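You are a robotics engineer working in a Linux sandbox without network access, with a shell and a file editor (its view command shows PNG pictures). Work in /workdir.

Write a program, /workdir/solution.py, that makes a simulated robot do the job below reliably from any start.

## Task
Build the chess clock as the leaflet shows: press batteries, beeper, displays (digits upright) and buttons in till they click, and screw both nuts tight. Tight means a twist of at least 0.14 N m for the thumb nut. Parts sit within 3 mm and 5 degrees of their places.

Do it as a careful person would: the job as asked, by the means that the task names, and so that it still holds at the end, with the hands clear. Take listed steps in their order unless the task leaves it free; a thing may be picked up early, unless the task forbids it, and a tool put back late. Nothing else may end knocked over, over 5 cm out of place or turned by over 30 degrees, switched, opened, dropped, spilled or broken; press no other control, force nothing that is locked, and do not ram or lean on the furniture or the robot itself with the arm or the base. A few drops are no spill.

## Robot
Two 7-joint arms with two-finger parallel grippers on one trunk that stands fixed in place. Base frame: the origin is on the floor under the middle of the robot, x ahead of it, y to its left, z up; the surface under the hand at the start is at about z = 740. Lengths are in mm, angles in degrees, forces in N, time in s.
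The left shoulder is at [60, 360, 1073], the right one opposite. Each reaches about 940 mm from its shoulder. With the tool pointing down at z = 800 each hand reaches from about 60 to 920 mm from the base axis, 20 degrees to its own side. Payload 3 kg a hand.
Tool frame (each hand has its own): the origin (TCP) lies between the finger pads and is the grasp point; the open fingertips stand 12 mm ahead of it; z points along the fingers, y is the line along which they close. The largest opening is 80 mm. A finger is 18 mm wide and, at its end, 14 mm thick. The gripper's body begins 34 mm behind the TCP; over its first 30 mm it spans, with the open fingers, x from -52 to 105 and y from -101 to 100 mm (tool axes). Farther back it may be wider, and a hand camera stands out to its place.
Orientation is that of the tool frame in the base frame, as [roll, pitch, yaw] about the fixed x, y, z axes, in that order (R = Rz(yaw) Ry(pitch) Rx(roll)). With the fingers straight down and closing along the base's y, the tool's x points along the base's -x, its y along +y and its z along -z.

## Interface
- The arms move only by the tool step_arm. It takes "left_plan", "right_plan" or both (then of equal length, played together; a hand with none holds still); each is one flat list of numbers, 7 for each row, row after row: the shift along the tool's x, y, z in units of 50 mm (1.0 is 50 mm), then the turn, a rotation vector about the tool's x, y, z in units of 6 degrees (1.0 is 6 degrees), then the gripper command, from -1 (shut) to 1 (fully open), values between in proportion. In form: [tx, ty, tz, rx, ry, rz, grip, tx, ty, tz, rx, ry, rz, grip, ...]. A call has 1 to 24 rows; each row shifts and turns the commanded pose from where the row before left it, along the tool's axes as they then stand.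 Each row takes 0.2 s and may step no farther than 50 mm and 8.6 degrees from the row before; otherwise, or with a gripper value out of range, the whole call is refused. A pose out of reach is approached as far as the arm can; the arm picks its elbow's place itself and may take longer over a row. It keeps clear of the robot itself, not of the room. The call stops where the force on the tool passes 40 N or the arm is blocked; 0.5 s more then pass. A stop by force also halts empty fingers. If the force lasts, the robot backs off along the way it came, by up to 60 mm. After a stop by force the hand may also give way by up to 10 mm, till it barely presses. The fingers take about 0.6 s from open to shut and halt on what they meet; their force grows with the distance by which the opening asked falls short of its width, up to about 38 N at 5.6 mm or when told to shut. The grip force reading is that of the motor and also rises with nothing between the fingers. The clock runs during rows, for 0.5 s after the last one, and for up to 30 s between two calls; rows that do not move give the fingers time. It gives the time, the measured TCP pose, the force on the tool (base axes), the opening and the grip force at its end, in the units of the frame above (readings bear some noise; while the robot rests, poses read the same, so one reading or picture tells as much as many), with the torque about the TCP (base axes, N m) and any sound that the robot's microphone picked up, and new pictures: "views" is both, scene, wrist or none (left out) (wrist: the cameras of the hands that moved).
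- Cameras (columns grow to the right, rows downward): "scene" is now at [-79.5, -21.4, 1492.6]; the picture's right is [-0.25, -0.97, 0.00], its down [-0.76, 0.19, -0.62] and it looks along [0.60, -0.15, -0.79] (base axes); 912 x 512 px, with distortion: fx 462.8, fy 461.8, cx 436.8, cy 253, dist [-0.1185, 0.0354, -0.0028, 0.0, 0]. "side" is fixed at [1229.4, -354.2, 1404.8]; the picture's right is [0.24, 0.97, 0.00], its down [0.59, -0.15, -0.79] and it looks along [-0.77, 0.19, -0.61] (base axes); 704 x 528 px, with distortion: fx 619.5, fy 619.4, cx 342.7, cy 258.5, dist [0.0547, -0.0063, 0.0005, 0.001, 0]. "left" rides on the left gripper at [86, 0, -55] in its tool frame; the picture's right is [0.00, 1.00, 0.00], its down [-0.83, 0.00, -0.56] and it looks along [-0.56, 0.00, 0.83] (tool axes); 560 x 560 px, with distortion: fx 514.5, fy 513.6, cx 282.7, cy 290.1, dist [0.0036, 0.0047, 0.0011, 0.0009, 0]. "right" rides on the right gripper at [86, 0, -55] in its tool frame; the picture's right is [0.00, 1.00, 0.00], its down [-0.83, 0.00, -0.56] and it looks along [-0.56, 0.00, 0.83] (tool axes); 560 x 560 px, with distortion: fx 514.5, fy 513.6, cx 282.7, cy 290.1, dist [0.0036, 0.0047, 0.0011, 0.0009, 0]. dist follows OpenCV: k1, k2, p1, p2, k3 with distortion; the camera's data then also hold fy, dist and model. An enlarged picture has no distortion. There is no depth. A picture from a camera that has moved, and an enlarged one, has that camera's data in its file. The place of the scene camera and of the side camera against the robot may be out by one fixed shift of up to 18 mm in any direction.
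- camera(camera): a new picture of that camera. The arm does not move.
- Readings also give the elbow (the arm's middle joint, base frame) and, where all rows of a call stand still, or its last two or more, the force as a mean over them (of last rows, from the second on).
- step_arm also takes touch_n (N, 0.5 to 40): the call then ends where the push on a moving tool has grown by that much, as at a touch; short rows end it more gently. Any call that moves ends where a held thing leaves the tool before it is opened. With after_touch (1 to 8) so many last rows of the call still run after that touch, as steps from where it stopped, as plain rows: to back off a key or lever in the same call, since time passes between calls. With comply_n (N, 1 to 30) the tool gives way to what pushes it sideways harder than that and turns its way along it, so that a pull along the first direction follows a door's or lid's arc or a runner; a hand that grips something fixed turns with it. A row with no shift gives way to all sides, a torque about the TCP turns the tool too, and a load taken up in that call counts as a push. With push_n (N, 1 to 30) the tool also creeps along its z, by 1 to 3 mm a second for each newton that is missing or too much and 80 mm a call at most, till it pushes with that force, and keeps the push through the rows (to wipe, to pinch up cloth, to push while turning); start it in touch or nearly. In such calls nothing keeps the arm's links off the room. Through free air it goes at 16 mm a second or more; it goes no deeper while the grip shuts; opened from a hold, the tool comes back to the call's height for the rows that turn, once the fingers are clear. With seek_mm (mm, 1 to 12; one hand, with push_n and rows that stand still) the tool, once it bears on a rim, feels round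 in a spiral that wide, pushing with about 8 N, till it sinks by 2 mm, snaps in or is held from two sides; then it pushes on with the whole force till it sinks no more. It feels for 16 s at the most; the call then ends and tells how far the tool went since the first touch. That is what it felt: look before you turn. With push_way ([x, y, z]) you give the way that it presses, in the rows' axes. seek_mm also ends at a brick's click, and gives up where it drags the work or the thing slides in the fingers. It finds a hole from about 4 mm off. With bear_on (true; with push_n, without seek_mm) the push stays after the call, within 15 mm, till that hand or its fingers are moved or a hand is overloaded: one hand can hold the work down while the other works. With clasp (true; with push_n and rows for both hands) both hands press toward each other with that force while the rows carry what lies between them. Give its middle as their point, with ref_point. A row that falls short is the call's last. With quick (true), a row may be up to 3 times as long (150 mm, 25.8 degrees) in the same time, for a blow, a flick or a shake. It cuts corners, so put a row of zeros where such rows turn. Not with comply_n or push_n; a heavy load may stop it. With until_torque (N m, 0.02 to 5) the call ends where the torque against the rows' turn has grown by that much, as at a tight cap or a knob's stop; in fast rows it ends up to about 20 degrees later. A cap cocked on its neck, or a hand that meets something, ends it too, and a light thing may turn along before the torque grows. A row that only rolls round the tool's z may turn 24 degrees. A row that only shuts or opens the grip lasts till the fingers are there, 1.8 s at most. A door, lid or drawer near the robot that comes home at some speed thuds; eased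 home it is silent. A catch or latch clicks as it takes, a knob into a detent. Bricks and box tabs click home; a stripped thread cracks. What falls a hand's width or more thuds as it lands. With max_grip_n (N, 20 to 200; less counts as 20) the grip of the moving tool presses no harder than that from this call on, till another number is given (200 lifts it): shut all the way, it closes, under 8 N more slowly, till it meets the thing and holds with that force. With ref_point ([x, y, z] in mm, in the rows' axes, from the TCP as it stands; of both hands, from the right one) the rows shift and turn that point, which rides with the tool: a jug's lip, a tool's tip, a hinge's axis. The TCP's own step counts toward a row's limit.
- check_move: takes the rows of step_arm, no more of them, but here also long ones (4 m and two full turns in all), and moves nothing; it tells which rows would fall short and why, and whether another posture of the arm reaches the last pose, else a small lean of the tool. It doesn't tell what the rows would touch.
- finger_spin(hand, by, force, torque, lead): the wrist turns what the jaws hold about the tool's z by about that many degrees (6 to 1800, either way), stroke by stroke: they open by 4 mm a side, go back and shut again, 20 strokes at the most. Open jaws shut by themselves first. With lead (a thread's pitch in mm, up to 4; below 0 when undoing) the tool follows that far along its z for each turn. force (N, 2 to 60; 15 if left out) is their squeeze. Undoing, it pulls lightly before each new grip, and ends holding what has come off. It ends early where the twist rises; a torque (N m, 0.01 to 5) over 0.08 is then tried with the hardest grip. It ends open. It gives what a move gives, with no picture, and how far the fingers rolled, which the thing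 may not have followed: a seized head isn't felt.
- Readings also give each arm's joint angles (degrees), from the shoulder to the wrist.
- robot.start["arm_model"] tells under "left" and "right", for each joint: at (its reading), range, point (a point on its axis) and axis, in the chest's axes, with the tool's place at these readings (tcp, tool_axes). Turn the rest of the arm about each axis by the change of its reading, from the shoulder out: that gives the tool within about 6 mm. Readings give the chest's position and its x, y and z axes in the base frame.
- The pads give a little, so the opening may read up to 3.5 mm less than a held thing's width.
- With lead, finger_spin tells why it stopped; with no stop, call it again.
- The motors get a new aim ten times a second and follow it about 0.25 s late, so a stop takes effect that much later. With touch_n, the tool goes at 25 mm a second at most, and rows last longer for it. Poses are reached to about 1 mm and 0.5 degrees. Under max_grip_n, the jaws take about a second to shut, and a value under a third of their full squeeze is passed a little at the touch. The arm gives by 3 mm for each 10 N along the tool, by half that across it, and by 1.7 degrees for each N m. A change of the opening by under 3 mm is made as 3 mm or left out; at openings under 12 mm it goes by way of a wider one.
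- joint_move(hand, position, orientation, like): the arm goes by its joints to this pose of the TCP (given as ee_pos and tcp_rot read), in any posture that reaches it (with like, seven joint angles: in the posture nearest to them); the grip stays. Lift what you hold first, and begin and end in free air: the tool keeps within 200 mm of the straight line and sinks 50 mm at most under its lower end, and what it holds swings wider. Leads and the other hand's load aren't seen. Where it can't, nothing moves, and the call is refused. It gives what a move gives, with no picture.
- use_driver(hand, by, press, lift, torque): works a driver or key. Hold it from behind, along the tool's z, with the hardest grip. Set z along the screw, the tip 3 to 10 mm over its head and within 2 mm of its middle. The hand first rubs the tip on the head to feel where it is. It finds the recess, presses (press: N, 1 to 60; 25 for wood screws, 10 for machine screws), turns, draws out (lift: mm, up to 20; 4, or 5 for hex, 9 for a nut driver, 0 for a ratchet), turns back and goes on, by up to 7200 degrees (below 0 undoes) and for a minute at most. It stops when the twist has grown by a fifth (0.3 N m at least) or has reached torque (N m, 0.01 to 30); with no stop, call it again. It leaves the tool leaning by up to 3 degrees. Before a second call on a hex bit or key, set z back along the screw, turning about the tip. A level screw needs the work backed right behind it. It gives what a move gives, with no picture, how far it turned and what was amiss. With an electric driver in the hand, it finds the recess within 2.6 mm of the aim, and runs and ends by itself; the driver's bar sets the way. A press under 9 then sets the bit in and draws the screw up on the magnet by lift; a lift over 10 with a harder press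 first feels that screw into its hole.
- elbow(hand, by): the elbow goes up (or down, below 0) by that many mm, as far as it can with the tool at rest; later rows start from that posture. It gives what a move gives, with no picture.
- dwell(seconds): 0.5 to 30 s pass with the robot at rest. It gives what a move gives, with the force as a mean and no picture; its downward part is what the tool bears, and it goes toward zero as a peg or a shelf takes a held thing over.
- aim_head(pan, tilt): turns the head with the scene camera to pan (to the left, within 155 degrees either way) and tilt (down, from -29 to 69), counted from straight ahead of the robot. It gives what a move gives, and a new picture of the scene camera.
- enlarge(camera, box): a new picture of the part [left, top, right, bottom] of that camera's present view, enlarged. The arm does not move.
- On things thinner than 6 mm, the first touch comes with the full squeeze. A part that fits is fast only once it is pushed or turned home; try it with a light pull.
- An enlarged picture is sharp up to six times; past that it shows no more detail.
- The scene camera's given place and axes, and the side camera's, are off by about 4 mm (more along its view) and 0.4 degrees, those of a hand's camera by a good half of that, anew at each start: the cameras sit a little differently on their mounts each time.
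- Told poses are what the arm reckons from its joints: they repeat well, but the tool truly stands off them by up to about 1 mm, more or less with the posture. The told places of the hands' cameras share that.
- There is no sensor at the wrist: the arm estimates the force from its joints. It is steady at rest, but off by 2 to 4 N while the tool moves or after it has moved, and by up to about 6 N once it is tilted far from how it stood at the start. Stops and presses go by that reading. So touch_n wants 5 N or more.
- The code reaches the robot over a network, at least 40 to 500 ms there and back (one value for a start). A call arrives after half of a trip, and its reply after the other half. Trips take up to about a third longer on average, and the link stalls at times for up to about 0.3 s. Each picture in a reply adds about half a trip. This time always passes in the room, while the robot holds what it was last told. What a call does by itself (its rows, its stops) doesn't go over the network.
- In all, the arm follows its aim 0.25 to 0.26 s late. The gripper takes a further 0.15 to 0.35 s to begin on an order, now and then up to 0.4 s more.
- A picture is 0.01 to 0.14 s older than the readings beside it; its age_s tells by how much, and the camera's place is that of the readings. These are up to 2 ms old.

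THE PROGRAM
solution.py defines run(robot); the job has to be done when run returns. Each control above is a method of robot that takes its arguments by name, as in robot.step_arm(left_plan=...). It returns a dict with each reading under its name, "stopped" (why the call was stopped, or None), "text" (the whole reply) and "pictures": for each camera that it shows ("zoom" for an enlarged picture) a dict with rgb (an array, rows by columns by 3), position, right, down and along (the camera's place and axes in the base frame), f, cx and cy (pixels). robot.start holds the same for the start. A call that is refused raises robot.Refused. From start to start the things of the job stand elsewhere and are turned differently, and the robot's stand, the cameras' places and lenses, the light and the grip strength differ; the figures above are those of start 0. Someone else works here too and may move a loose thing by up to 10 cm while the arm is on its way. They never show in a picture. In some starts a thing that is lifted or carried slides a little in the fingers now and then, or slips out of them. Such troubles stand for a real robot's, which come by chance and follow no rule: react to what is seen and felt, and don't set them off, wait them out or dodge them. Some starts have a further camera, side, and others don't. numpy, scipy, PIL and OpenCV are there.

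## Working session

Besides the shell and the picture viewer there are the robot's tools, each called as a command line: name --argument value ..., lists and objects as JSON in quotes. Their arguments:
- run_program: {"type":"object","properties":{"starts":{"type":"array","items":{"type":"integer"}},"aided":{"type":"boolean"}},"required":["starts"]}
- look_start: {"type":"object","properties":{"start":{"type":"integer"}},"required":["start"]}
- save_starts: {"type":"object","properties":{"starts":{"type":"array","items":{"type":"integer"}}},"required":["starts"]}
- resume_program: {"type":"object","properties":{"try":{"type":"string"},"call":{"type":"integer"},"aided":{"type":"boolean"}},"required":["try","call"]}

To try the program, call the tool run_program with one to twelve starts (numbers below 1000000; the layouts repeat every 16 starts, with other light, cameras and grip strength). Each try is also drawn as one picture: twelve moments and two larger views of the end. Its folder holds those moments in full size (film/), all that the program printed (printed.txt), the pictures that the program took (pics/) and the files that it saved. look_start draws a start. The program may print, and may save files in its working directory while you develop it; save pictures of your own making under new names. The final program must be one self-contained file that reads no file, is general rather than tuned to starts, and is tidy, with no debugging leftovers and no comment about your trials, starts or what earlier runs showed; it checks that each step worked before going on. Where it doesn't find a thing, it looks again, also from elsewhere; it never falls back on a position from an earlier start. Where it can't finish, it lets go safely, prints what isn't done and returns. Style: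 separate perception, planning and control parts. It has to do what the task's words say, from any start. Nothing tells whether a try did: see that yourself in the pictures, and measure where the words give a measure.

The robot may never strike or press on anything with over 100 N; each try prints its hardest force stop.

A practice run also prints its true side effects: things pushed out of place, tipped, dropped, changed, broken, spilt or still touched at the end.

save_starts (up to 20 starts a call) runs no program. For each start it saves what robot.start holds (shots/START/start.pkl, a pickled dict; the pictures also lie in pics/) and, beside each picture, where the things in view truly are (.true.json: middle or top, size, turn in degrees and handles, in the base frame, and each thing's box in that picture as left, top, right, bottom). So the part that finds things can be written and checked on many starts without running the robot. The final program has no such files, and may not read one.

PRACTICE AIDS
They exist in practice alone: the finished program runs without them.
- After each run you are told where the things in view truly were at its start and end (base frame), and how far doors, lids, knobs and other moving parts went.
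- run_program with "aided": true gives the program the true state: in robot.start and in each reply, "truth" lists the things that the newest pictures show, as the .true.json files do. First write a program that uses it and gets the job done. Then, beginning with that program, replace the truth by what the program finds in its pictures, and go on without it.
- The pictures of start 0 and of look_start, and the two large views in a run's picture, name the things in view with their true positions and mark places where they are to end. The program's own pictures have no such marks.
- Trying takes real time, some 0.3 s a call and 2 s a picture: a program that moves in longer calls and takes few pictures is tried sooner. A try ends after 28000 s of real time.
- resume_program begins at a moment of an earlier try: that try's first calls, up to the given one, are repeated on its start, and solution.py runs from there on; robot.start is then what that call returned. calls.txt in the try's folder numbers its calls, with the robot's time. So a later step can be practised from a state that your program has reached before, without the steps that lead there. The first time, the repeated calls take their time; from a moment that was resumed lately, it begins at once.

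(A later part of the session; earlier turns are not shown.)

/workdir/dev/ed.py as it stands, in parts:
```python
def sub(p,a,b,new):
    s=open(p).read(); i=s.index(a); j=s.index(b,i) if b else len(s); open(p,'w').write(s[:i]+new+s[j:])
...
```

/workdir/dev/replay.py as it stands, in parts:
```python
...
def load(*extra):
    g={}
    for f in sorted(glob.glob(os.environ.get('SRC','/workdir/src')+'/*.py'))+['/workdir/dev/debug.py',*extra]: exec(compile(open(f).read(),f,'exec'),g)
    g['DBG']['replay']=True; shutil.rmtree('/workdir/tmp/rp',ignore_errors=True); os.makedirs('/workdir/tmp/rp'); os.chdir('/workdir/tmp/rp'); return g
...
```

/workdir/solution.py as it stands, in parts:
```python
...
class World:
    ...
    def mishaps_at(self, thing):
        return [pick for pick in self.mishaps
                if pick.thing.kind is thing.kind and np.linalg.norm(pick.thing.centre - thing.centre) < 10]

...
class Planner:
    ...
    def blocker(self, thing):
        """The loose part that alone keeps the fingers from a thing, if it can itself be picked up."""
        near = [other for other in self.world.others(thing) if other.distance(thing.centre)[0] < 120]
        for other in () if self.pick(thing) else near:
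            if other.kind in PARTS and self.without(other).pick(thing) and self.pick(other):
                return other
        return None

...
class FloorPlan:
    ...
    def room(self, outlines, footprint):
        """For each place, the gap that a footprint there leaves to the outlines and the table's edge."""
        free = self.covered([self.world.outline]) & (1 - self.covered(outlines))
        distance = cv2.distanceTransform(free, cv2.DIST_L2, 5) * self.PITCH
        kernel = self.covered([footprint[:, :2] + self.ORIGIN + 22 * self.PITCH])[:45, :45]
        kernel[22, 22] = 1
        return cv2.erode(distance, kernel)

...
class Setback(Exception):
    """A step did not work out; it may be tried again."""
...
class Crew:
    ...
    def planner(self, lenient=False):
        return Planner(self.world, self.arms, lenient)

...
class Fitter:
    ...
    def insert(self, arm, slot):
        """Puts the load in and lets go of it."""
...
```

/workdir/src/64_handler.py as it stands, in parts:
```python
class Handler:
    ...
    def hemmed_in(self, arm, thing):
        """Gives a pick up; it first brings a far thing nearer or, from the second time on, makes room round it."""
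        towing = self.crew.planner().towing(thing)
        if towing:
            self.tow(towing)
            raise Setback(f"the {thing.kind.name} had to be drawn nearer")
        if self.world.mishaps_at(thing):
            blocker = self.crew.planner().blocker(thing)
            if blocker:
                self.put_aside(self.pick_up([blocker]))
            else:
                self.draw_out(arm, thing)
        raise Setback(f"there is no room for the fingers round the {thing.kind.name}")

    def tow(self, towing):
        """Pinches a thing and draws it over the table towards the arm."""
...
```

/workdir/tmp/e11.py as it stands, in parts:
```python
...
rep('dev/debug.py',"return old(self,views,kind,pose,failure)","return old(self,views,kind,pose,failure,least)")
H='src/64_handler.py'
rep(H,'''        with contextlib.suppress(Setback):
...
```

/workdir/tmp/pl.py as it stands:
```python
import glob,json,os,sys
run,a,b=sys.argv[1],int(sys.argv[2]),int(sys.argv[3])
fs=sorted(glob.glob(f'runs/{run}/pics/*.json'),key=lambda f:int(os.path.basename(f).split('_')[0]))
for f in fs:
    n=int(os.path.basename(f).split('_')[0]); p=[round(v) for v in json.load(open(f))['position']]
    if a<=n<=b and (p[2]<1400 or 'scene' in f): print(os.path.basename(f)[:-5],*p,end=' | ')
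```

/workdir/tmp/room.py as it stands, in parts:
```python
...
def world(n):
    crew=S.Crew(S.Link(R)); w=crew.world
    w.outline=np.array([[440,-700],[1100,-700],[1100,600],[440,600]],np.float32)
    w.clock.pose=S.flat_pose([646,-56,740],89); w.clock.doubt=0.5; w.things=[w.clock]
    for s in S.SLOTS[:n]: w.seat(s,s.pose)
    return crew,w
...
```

```bash
cd /workdir && ls runs/080_start2071 | head -60 | tr '\n' ' '; grep -n "def quiet" -A16 dev/debug.py; python tmp/pl.py 080_start2071 0 3000 | tr '|' '\n' | tail -45 | tr '\n' '|'
```

```text
calls.txt d0007_survey.pkl d0031_survey.pkl d0061_m.pkl d0084_survey.pkl d0092_m.pkl d0117_survey.pkl d0125_m.pkl d0137_h.pkl d0158_h.pkl d0161_h.pkl d0187_m.pkl d0199_h.pkl d0202_h.pkl film film.png log.pkl notes.txt o0007_survey.jpg o0031_survey.jpg o0061_m_white_plunger.jpg o0084_survey.jpg o0092_m_white_plunger.jpg o0117_survey.jpg o0125_m_white_plunger.jpg o0128_c.jpg o0137_h_white_plunger.jpg o0145_x.jpg o0158_h_white_plunger.jpg o0159_t.jpg o0161_h_white_plunger.jpg o0162_t.jpg o0176_t.jpg o0187_m_black_plunger.jpg o0190_c.jpg o0199_h_black_plunger.jpg o0200_t.jpg o0202_h_black_plunger.jpg o0203_t.jpg o0215_t.jpg pics printed.txt s0054_begun.pkl s0162_above_white_plunger.pkl s0176_white_plunger.pkl s0203_above_black_plunger.pkl s0215_black_plunger.pkl solution.py 126:def quiet(f):
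127-    """All prints go to notes.txt; only the last lines are echoed."""
128-    def g(robot):
129-        if DBG.get('replay'): return f(robot)
130-        out=_sys.stdout; _sys.stdout=open('notes.txt','w')
131-        try: f(robot)
132-        except Exception: traceback.print_exc(file=_sys.stdout)
133-        finally: _sys.stdout.close(); _sys.stdout=out; print(''.join(l[:160]+'\n' for l in open('notes.txt').read().split('\n')[-2:-1]))
134-    return g
135-@wrap_method(Fitter,'lower')
136-def _(old,self,arm,slot,tool,frame):
137-    DBG['ref']=(tool,frame); save_state(DBG['job'],'above '+slot.name); note(' frame',r1(frame.offset_from(self.world.clock.pose))); old(self,arm,slot,tool,frame)
138-@wrap_method(Arm,'feel')
139-def _(old,self,shift,force,pace=2.0):
140-    t=old(self,shift,force,pace)
141-    if DBG.get('ref') and self.load: tool,frame=DBG['ref']; note('  feel',force,t,r1(frame.R.T@(self.pose.p-tool.p)),'F',r1(self.reading('contact_force')),'w',self.width)
142-    return t
 953_left 528 76 935 | 958_left 657 136 951 | 962_left 534 -68 951 | 965_left 606 68 982 | 968_left 570 10 982 | 971_left 583 42 969 | 976_right 583 -12 1063 | 979_right 532 -46 933 | 982_right 532 97 948 | 988_right 664 -101 948 | 991_right 572 22 980 | 994_right 610 -36 980 | 998_zoom 798 -48 967 | 1000_zoom 799 -98 967 | 1002_zoom 797 2 967 | 1019_scene -72 -10 1500 | 1029_zoom 779 -51 968 | 1031_zoom 779 -100 967 | 1033_zoom 778 -1 968 | 1052_scene -72 -10 1500 | 1062_zoom 862 -34 979 | 1064_zoom 886 -79 979 | 1066_zoom 839 11 979 | 1069_zoom 877 -24 894 | 1078_zoom 620 -220 815 | 1082_zoom 655 50 882 | 1084_zoom 585 50 882 | 1086_zoom 620 50 880 | 1099_zoom 575 103 957 | 1100_left 575 103 957 | 1102_zoom 564 147 905 | 1103_left 564 147 905 | 1115_left 656 131 952 | 1117_zoom 560 161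 953 | 1124_zoom 717 -220 932 | 1126_zoom 692 -178 933 | 1129_zoom 740 -264 933 | 1132_zoom 745 -199 854 | 1141_zoom 646 -81 921 | 1142_zoom 646 -80 921 | 1144_zoom 606 -36 870 | 1145_right 605 -36 870 | 1155_right 608 -33 953 | 1157_zoom 704 -64 952 | 
```

View /workdir/runs/080_start2071/film.png

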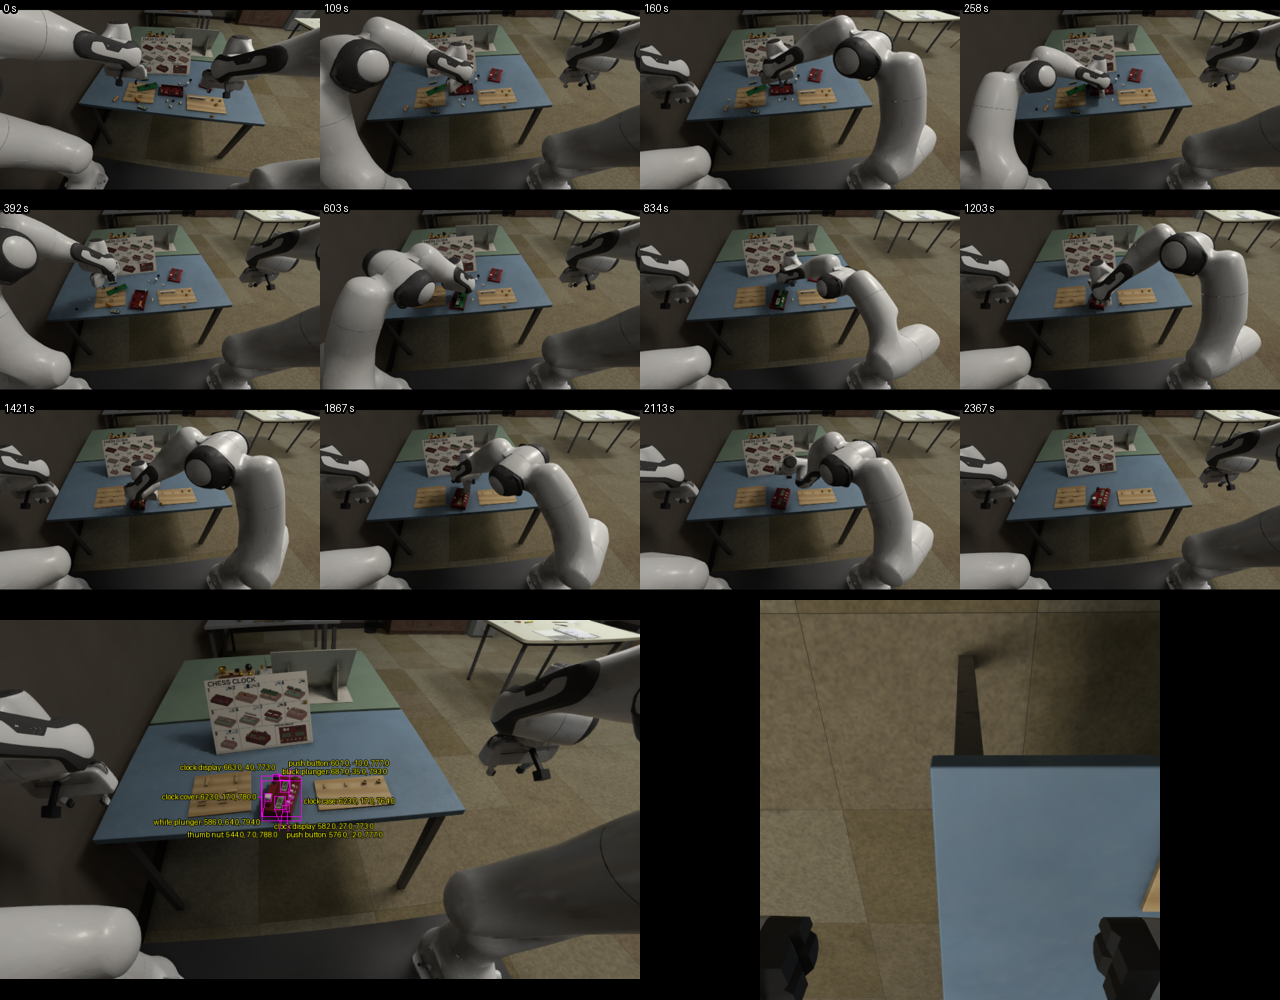

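```bash
cd /workdir && cut -c1-200 runs/080_start2071/notes.txt | head -50; python - <<'E'
import pickle,numpy as np
f=open('runs/080_start2071/log.pkl','rb')
while True:
    try: n,name,k,r=pickle.load(f)
    except EOFError: break
    if 55<=n<=110 and isinstance(r,dict) and name!='enlarge': print(n,name,r['right_ee_pos'],r['right_tcp_rot'],r['right_grip_width'],r['right_contact_force'],r['right_joint angles'][3],(r['stopped'] or '')[:60])
E
```

```text
[7]  survey unseen []
[15]  swing [-3.8, 30.1, 36.1, 102.3, -21.6, 54.3, -65.2] [26.9, 25.1, 1.4, 102.9, -0.7, 52.0, -77.7]
[31] calib left [-1.9, -1.2, 2.1, -0.1, 0.0, -0.1] at [622.   16.3 740. ], turned -16.7, tilted 0.0
[31]  survey unseen []
[45]  swing [-5.1, 36.4, 42.6, 96.5, -28.4, 58.4, -61.2] [29.2, 28.6, 1.5, 97.7, -0.9, 53.7, -77.6]
[54] calib right [1.8, -1.2, -1.4, 0.1, -0.0, -0.1] at [622.8  16.3 740. ], turned -16.6, tilted 0.0
[54] == white plunger
[54]  pick white plunger right 13 [876.4, -46.9, 748.9]
[61]  measured white plunger [874.5, -44.8, 749.5] tilt74.0 d [-0.2, -0.1, 0.3] sup [0.86, 0.75]
[71]  SB the white plunger had to be drawn nearer
Setback: the white plunger had to be drawn nearer.
[75]  swing [11.3, -22.9, -41.9, 139.5, -17.4, 59.0, -19.3] [-31.2, -17.0, -1.7, 140.3, -0.6, 56.7, -32.5]
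[84]  survey unseen []
[84] == white plunger
[84]  pick white plunger right 4 [852.4, -48.3, 748.9]
[92]  measured white plunger [851.3, -46.0, 748.1] tilt74.0 d [0.4, -0.1, -1.1] sup [0.82, 0.82]
[94]  swing [1.7, 54.1, 27.3, 79.8, -83.3, 27.4, -100.8] [23.4, 50.0, -3.6, 82.6, -55.3, 13.1, -109.0]
[104]  SB the white plunger had to be drawn nearer
Setback: the white plunger had to be drawn nearer.
[108]  swing [12.2, -23.5, -42.7, 139.6, -18.5, 59.4, -18.2] [-31.2, -17.0, -1.7, 140.3, -0.6, 56.7, -32.5]
[117]  survey unseen []
[117] == white plunger
[117]  pick white plunger right 12 [821.7, -54.2, 751.0]
[125]  measured white plunger [820.2, -52.3, 750.1] tilt90.0 d [-0.5, -0.2, -1.1] sup [0.73, 0.6]
[128]  close [-0.4, 0.1, 0.2, -0.0, 0.1, 0.3] sup0.68
[133]  grip right white plunger 6.7 at [11.4, 0.0, 12.3] err [0.3, 0.0, 0.0, 0.1, -0.0, 0.2]
[134]  handover
[134]  meeting [620.0, -120.0, 825.0] 10.3
[137]  held white plunger [0.3, 0.1, 0.1, 0.0, 0.0, -0.0] sup0.74 
[145]  across [-0.1, -0.8, -0.3, 0.7, -0.1, 0.1] sup0.68
[150]  grip left white plunger 20.8 at [-0.1, 0.0, 37.4] err [0.2, -0.0, 0.6, -0.2, -0.0, -0.3]
[158]  held white plunger [0.9, -0.2, -0.0, 0.3, 0.1, -0.0] sup0.84 
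[159]  clock [-1.5, 1.3, -0.2, 0.1] sup [0.78]
[161]  held white plunger [0.8, -0.1, -0.0, 0.2, 0.1, -0.0] sup0.78 
[162]  clock [-0.1, 0.1, 0.3, -0.0] sup [0.77, 0.59]
[162]  frame [0.1, 0.1, 0.1, 0.2, -0.0, 0.0]
[166]   feel 6 True [0.3, -0.5, -0.9] F [-0.4, -0.6, 0.3] w 20.8
[170]  swing [62.7, 21.1, -35.3, 114.2, 16.0, 49.3, -87.8] [28.1, 17.4, 1.5, 114.6, -0.6, 48.0, -76.7]
[176]  clock [-0.0, -0.2, -0.3, 0.2] sup [0.65, 0.36]
[176]  seat white plunger [0.4, 0.1, 0.1, -0.1, -0.9, 0.0] sup0.72 
[176] == black plunger
[176]  pick black plunger right 7 [857.8, -138.2, 758.5]
[180]  swing [-10.4, 38.7, 28.6, 91.2, -17.6, 31.8, -7.4] [12.5, 34.8, 1.6, 91.6, 11.1, 31.0, -24.7]
[187]  measured black plunger [857.4, -135.0, 757.6] tilt0.0 d [0.9, 0.6, -0.8] sup [0.81, 0.38]
[190]  close [-0.3, 0.1, 0.5, -0.0, -0.0, 0.0] sup0.76
[195]  grip right black plunger 20.6 at [14.7, 0.0, 38.3] err [0.5, 0.2, -0.5, 0.1, -0.2, -0.4]
[199]  held black plunger [0.1, 0.2, -0.7, -0.2, -0.1, 0.1] sup0.81 
[200]  clock [0.5, -0.4, 0.1, -0.0] sup [0.82]
[202]  held black plunger [0.1, 0.2, -0.6, -0.2, -0.1, 0.1] sup0.81 
[203]  clock [-0.0, -0.0, 0.2, -0.1] sup [0.82, 0.6]
55 step_arm [771.8, -48.0, 868.8] [-179.6, -42.2, 0.4] 80.0 [-0.3, 0.5, 0.8] 91.0 
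56 step_arm [771.8, -48.2, 869.1] [179.9, -42.1, 1.1] 80.0 [-0.4, 0.7, 0.5] 91.0 
58 step_arm [772.6, -98.1, 869.2] [179.9, -42.1, 1.1] 80.0 [-0.8, 1.4, 0.9] 95.5 
60 step_arm [770.6, 1.2, 869.6] [179.8, -42.1, 1.0] 80.0 [-0.9, 1.8, 0.5] 85.7 
62 step_arm [833.3, -44.9, 831.6] [179.8, -42.0, 1.2] 80.0 [-1.6, 2.1, 1.6] 72.2 
63 step_arm [833.2, -45.3, 801.8] [-179.5, -42.0, 1.1] 80.0 [-0.5, 1.9, 1.4] 69.5 
64 step_arm [851.7, -46.5, 782.9] [-179.7, -42.0, 1.1] 55.0 [-0.9, 1.9, 1.2] 60.9 
65 step_arm [856.7, -44.8, 777.8] [179.9, -41.9, 1.1] 55.0 [-1.2, 2.0, 1.3] 57.7 
66 step_arm [858.9, -44.8, 775.3] [179.9, -41.9, 1.1] 55.0 [-1.7, 1.3, 0.6] 56.2 
67 step_arm [874.1, -44.7, 758.9] [179.9, -41.9, 1.1] 55.0 [-1.4, 1.6, 0.9] 44.4 
68 step_arm [874.0, -44.2, 758.8] [179.9, -41.9, 1.1] 22.2 [-1.6, 1.3, 1.1] 44.2 
69 step_arm [846.1, -50.6, 759.1] [179.9, -42.0, 1.1] 22.2 [0.0, 1.5, 0.6] 60.4 
70 step_arm [846.2, -50.6, 759.2] [179.9, -41.9, 1.1] 30.2 [-0.1, 1.4, 0.5] 60.3 
71 step_arm [829.7, -52.0, 777.7] [179.9, -41.9, 1.1] 30.2 [0.1, 3.1, 1.9] 68.9 
72 dwell [829.7, -51.8, 777.8] [179.9, -41.9, 1.1] 30.2 [0.2, 3.1, 1.9] 68.8 
73 step_arm [480.6, -530.5, 979.8] [-173.3, -0.5, -159.5] 30.2 [0.3, 1.0, -0.8] 145.5 
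74 step_arm [430.9, -599.8, 1001.1] [179.7, 0.1, 180.0] 30.2 [0.2, 1.7, 0.8] 143.5 
75 step_arm [431.1, -599.9, 1051.3] [179.9, 0.1, -179.9] 30.2 [0.1, 0.0, -1.1] 139.5 
76 joint_move [431.0, -600.3, 1050.3] [-179.8, -0.1, -179.8] 30.2 [0.8, 0.7, 1.6] 140.2 
77 step_arm [430.9, -600.0, 1000.4] [-179.7, 0.0, -179.8] 30.2 [-0.1, -0.1, 1.4] 144.2 
78 aim_head [430.8, -600.0, 1000.5] [-179.7, 0.0, -179.8] 30.2 [0.0, -0.2, 1.3] 144.2 
85 step_arm [725.6, -97.2, 882.2] [-173.5, -40.7, -17.4] 79.6 [-0.4, 1.2, 0.9] 103.0 
86 step_arm [752.5, -52.0, 870.8] [-179.9, -41.9, 1.3] 79.6 [-0.9, -0.6, 0.8] 93.2 
87 step_arm [752.0, -51.3, 870.2] [-179.8, -42.0, 1.2] 79.6 [-0.5, 0.2, 0.5] 93.3 
89 step_arm [752.5, -99.9, 869.2] [-179.8, -42.1, 1.2] 79.6 [-0.1, 1.1, 1.7] 97.1 
91 step_arm [751.1, -1.7, 870.0] [180.0, -42.0, 1.2] 79.6 [-1.2, 2.0, 1.7] 88.1 
93 step_arm [809.8, -47.0, 830.5] [179.8, -41.8, 2.0] 79.6 [0.5, 1.3, 0.7] 76.5 
94 step_arm [810.6, -47.4, 881.2] [179.8, -41.9, 1.9] 79.6 [-2.0, 1.9, 0.4] 79.8 
95 joint_move [810.5, -47.7, 881.0] [-180.0, -42.0, 1.6] 79.6 [-1.3, 1.6, 0.2] 82.4 
96 step_arm [810.9, -47.3, 801.4] [179.9, -42.0, 1.6] 79.6 [0.1, 2.5, 0.6] 76.0 
97 step_arm [827.8, -46.8, 782.0] [179.9, -42.0, 1.7] 50.6 [-0.6, 2.3, 0.4] 69.0 
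98 step_arm [833.0, -46.9, 776.8] [179.9, -42.0, 1.6] 50.6 [-1.3, 3.7, 2.5] 66.6 
99 step_arm [836.1, -46.8, 773.1] [179.9, -42.0, 1.6] 50.6 [-2.0, 2.5, 1.7] 65.2 
100 step_arm [850.6, -46.5, 756.4] [179.9, -42.0, 1.6] 50.6 [-2.5, 1.6, 1.3] 57.1 
101 step_arm [850.4, -46.6, 756.3] [-179.7, -42.1, 1.8] 22.4 [-2.2, 1.5, 1.2] 57.2 
102 step_arm [823.4, -53.0, 757.3] [-179.7, -42.0, 1.7] 22.4 [-0.5, 1.9, 1.2] 68.1 
103 step_arm [822.9, -53.0, 757.7] [-179.7, -42.1, 1.7] 30.4 [-0.4, 1.6, 1.4] 68.3 
104 step_arm [806.0, -52.9, 775.5] [-179.7, -42.1, 1.8] 30.4 [0.4, 1.7, 1.2] 75.2 
105 dwell [806.3, -53.3, 775.6] [-179.7, -42.1, 1.7] 30.4 [0.1, 1.5, 1.2] 75.2 
106 step_arm [492.9, -509.0, 973.6] [-170.7, -1.6, -153.7] 30.4 [-0.2, 1.8, -0.3] 145.8 
107 step_arm [430.3, -599.4, 1001.7] [180.0, 0.0, 179.8] 30.4 [0.8, 0.8, 0.1] 143.7 
108 step_arm [430.0, -599.7, 1051.9] [-179.8, 0.0, 179.9] 30.4 [0.8, 0.0, -1.9] 139.6 
109 joint_move [430.7, -600.2, 1050.2] [180.0, 0.1, 180.0] 30.4 [-0.1, 0.3, 0.9] 140.2 
110 step_arm [430.9, -600.6, 1000.5] [-179.9, 0.1, 180.0] 30.4 [0.4, 0.4, 0.7] 144.1 
```

```bash
cd /workdir && python - <<'E'
import sys; sys.path.insert(0,'dev')
from ed import sub
sub('src/64_handler.py','        """Gives a pick up;','            blocker = self.crew.planner().blocker(thing)','''        """Gives a pick up; for the next one it draws a far thing nearer or, from the second time on, makes room."""
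        failures = len(self.world.mishaps_at(thing))
        towing = None if failures % 2 else self.crew.planner().towing(thing)
        if towing:
            self.tow(towing)
            raise Setback(f"the {thing.kind.name} had to be drawn nearer")
        if failures:
''')
E
dev/mk.sh && cp solution.py tmp/final_v17.py && rm -rf tmp/src_v17 && cp -r src tmp/src_v17 && diff tmp/final_v16.py solution.py; awk 'length>120' solution.py | wc -l; python dev/unused.py; python -c "import solution"; grep -n "open(\|pickle\|truth" solution.py | head
```

```text
1878a1879,1897
>     def towing(self, thing):
>         """A steeply leaning pinch across a narrow thing at the edge of the reach, whichever way it is turned."""
>         arm, options = self.nearest_arm(thing.centre), []
>         outward = (thing.centre - arm.kinematics.shoulder)[:2]
>         if np.linalg.norm(outward) < 780:
>             return None
>         shape = thing.kind.shape
>         box = thing.pose(list(itertools.product(*np.linspace(*shape.bounds, 13).T))) - thing.centre
>         foot = np.r_[thing.centre[:2], thing.pose(shape.probes)[:, 2].min() + 2]
>         for lean, skew, short in itertools.product((30, 36, 42), (0, -20, 20, -45, 45), (0, 3)):
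>             yaw = heading(outward) + skew
>             opening = round(np.ptp(box[np.abs(box @ level(yaw)) < 20] @ level(yaw + 90))) + 10
>             tool = Pose(foot - short * level(yaw), tool_axes(yaw + 180, lean)) @ Pose([9, 0, -FINGERTIP])
>             if opening <= 80:
>                 cost = short + abs(skew) / 20 + self.stance(arm, tool, opening, [thing])
>                 options.append(Choice(cost + self.repetition(arm, thing, tool),
>                                       thing=thing, arm=arm, tool=tool, opening=opening))
>         return cheapest(options)
> 
2499c2518
<         pick = cheapest(planner.pick(thing, slot) for thing in things)
---
>         pick = cheapest(planner.pick(thing, slot) for thing in things) or cheapest(map(planner.towing, things))
2522,2523c2541,2547
<         """Gives a pick up; from the second time on, it first makes room for the next one."""
<         if self.world.mishaps_at(thing):
---
>         """Gives a pick up; for the next one it draws a far thing nearer or, from the second time on, makes room."""
>         failures = len(self.world.mishaps_at(thing))
>         towing = None if failures % 2 else self.crew.planner().towing(thing)
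>         if towing:
>             self.tow(towing)
>             raise Setback(f"the {thing.kind.name} had to be drawn nearer")
>         if failures:
2529a2554,2564
> 
>     def tow(self, towing):
>         """Pinches a thing and draws it over the table towards the arm."""
>         arm = towing.arm
>         shift = self.crew.planner().way_out(arm, towing.thing)
>         self.crew.travel(arm, towing.tool.advanced(-60))
>         arm.opening = towing.opening
>         self.reach_in(arm, towing.tool, 22)
>         arm.set_opening(0)
>         arm.move(arm.aim.shifted(shift).lifted(1), shift=4)
>         self.release(arm, 8)
0
long calibrate 36
local strike left_open
local strike left_open
name left_open
name left_open
```

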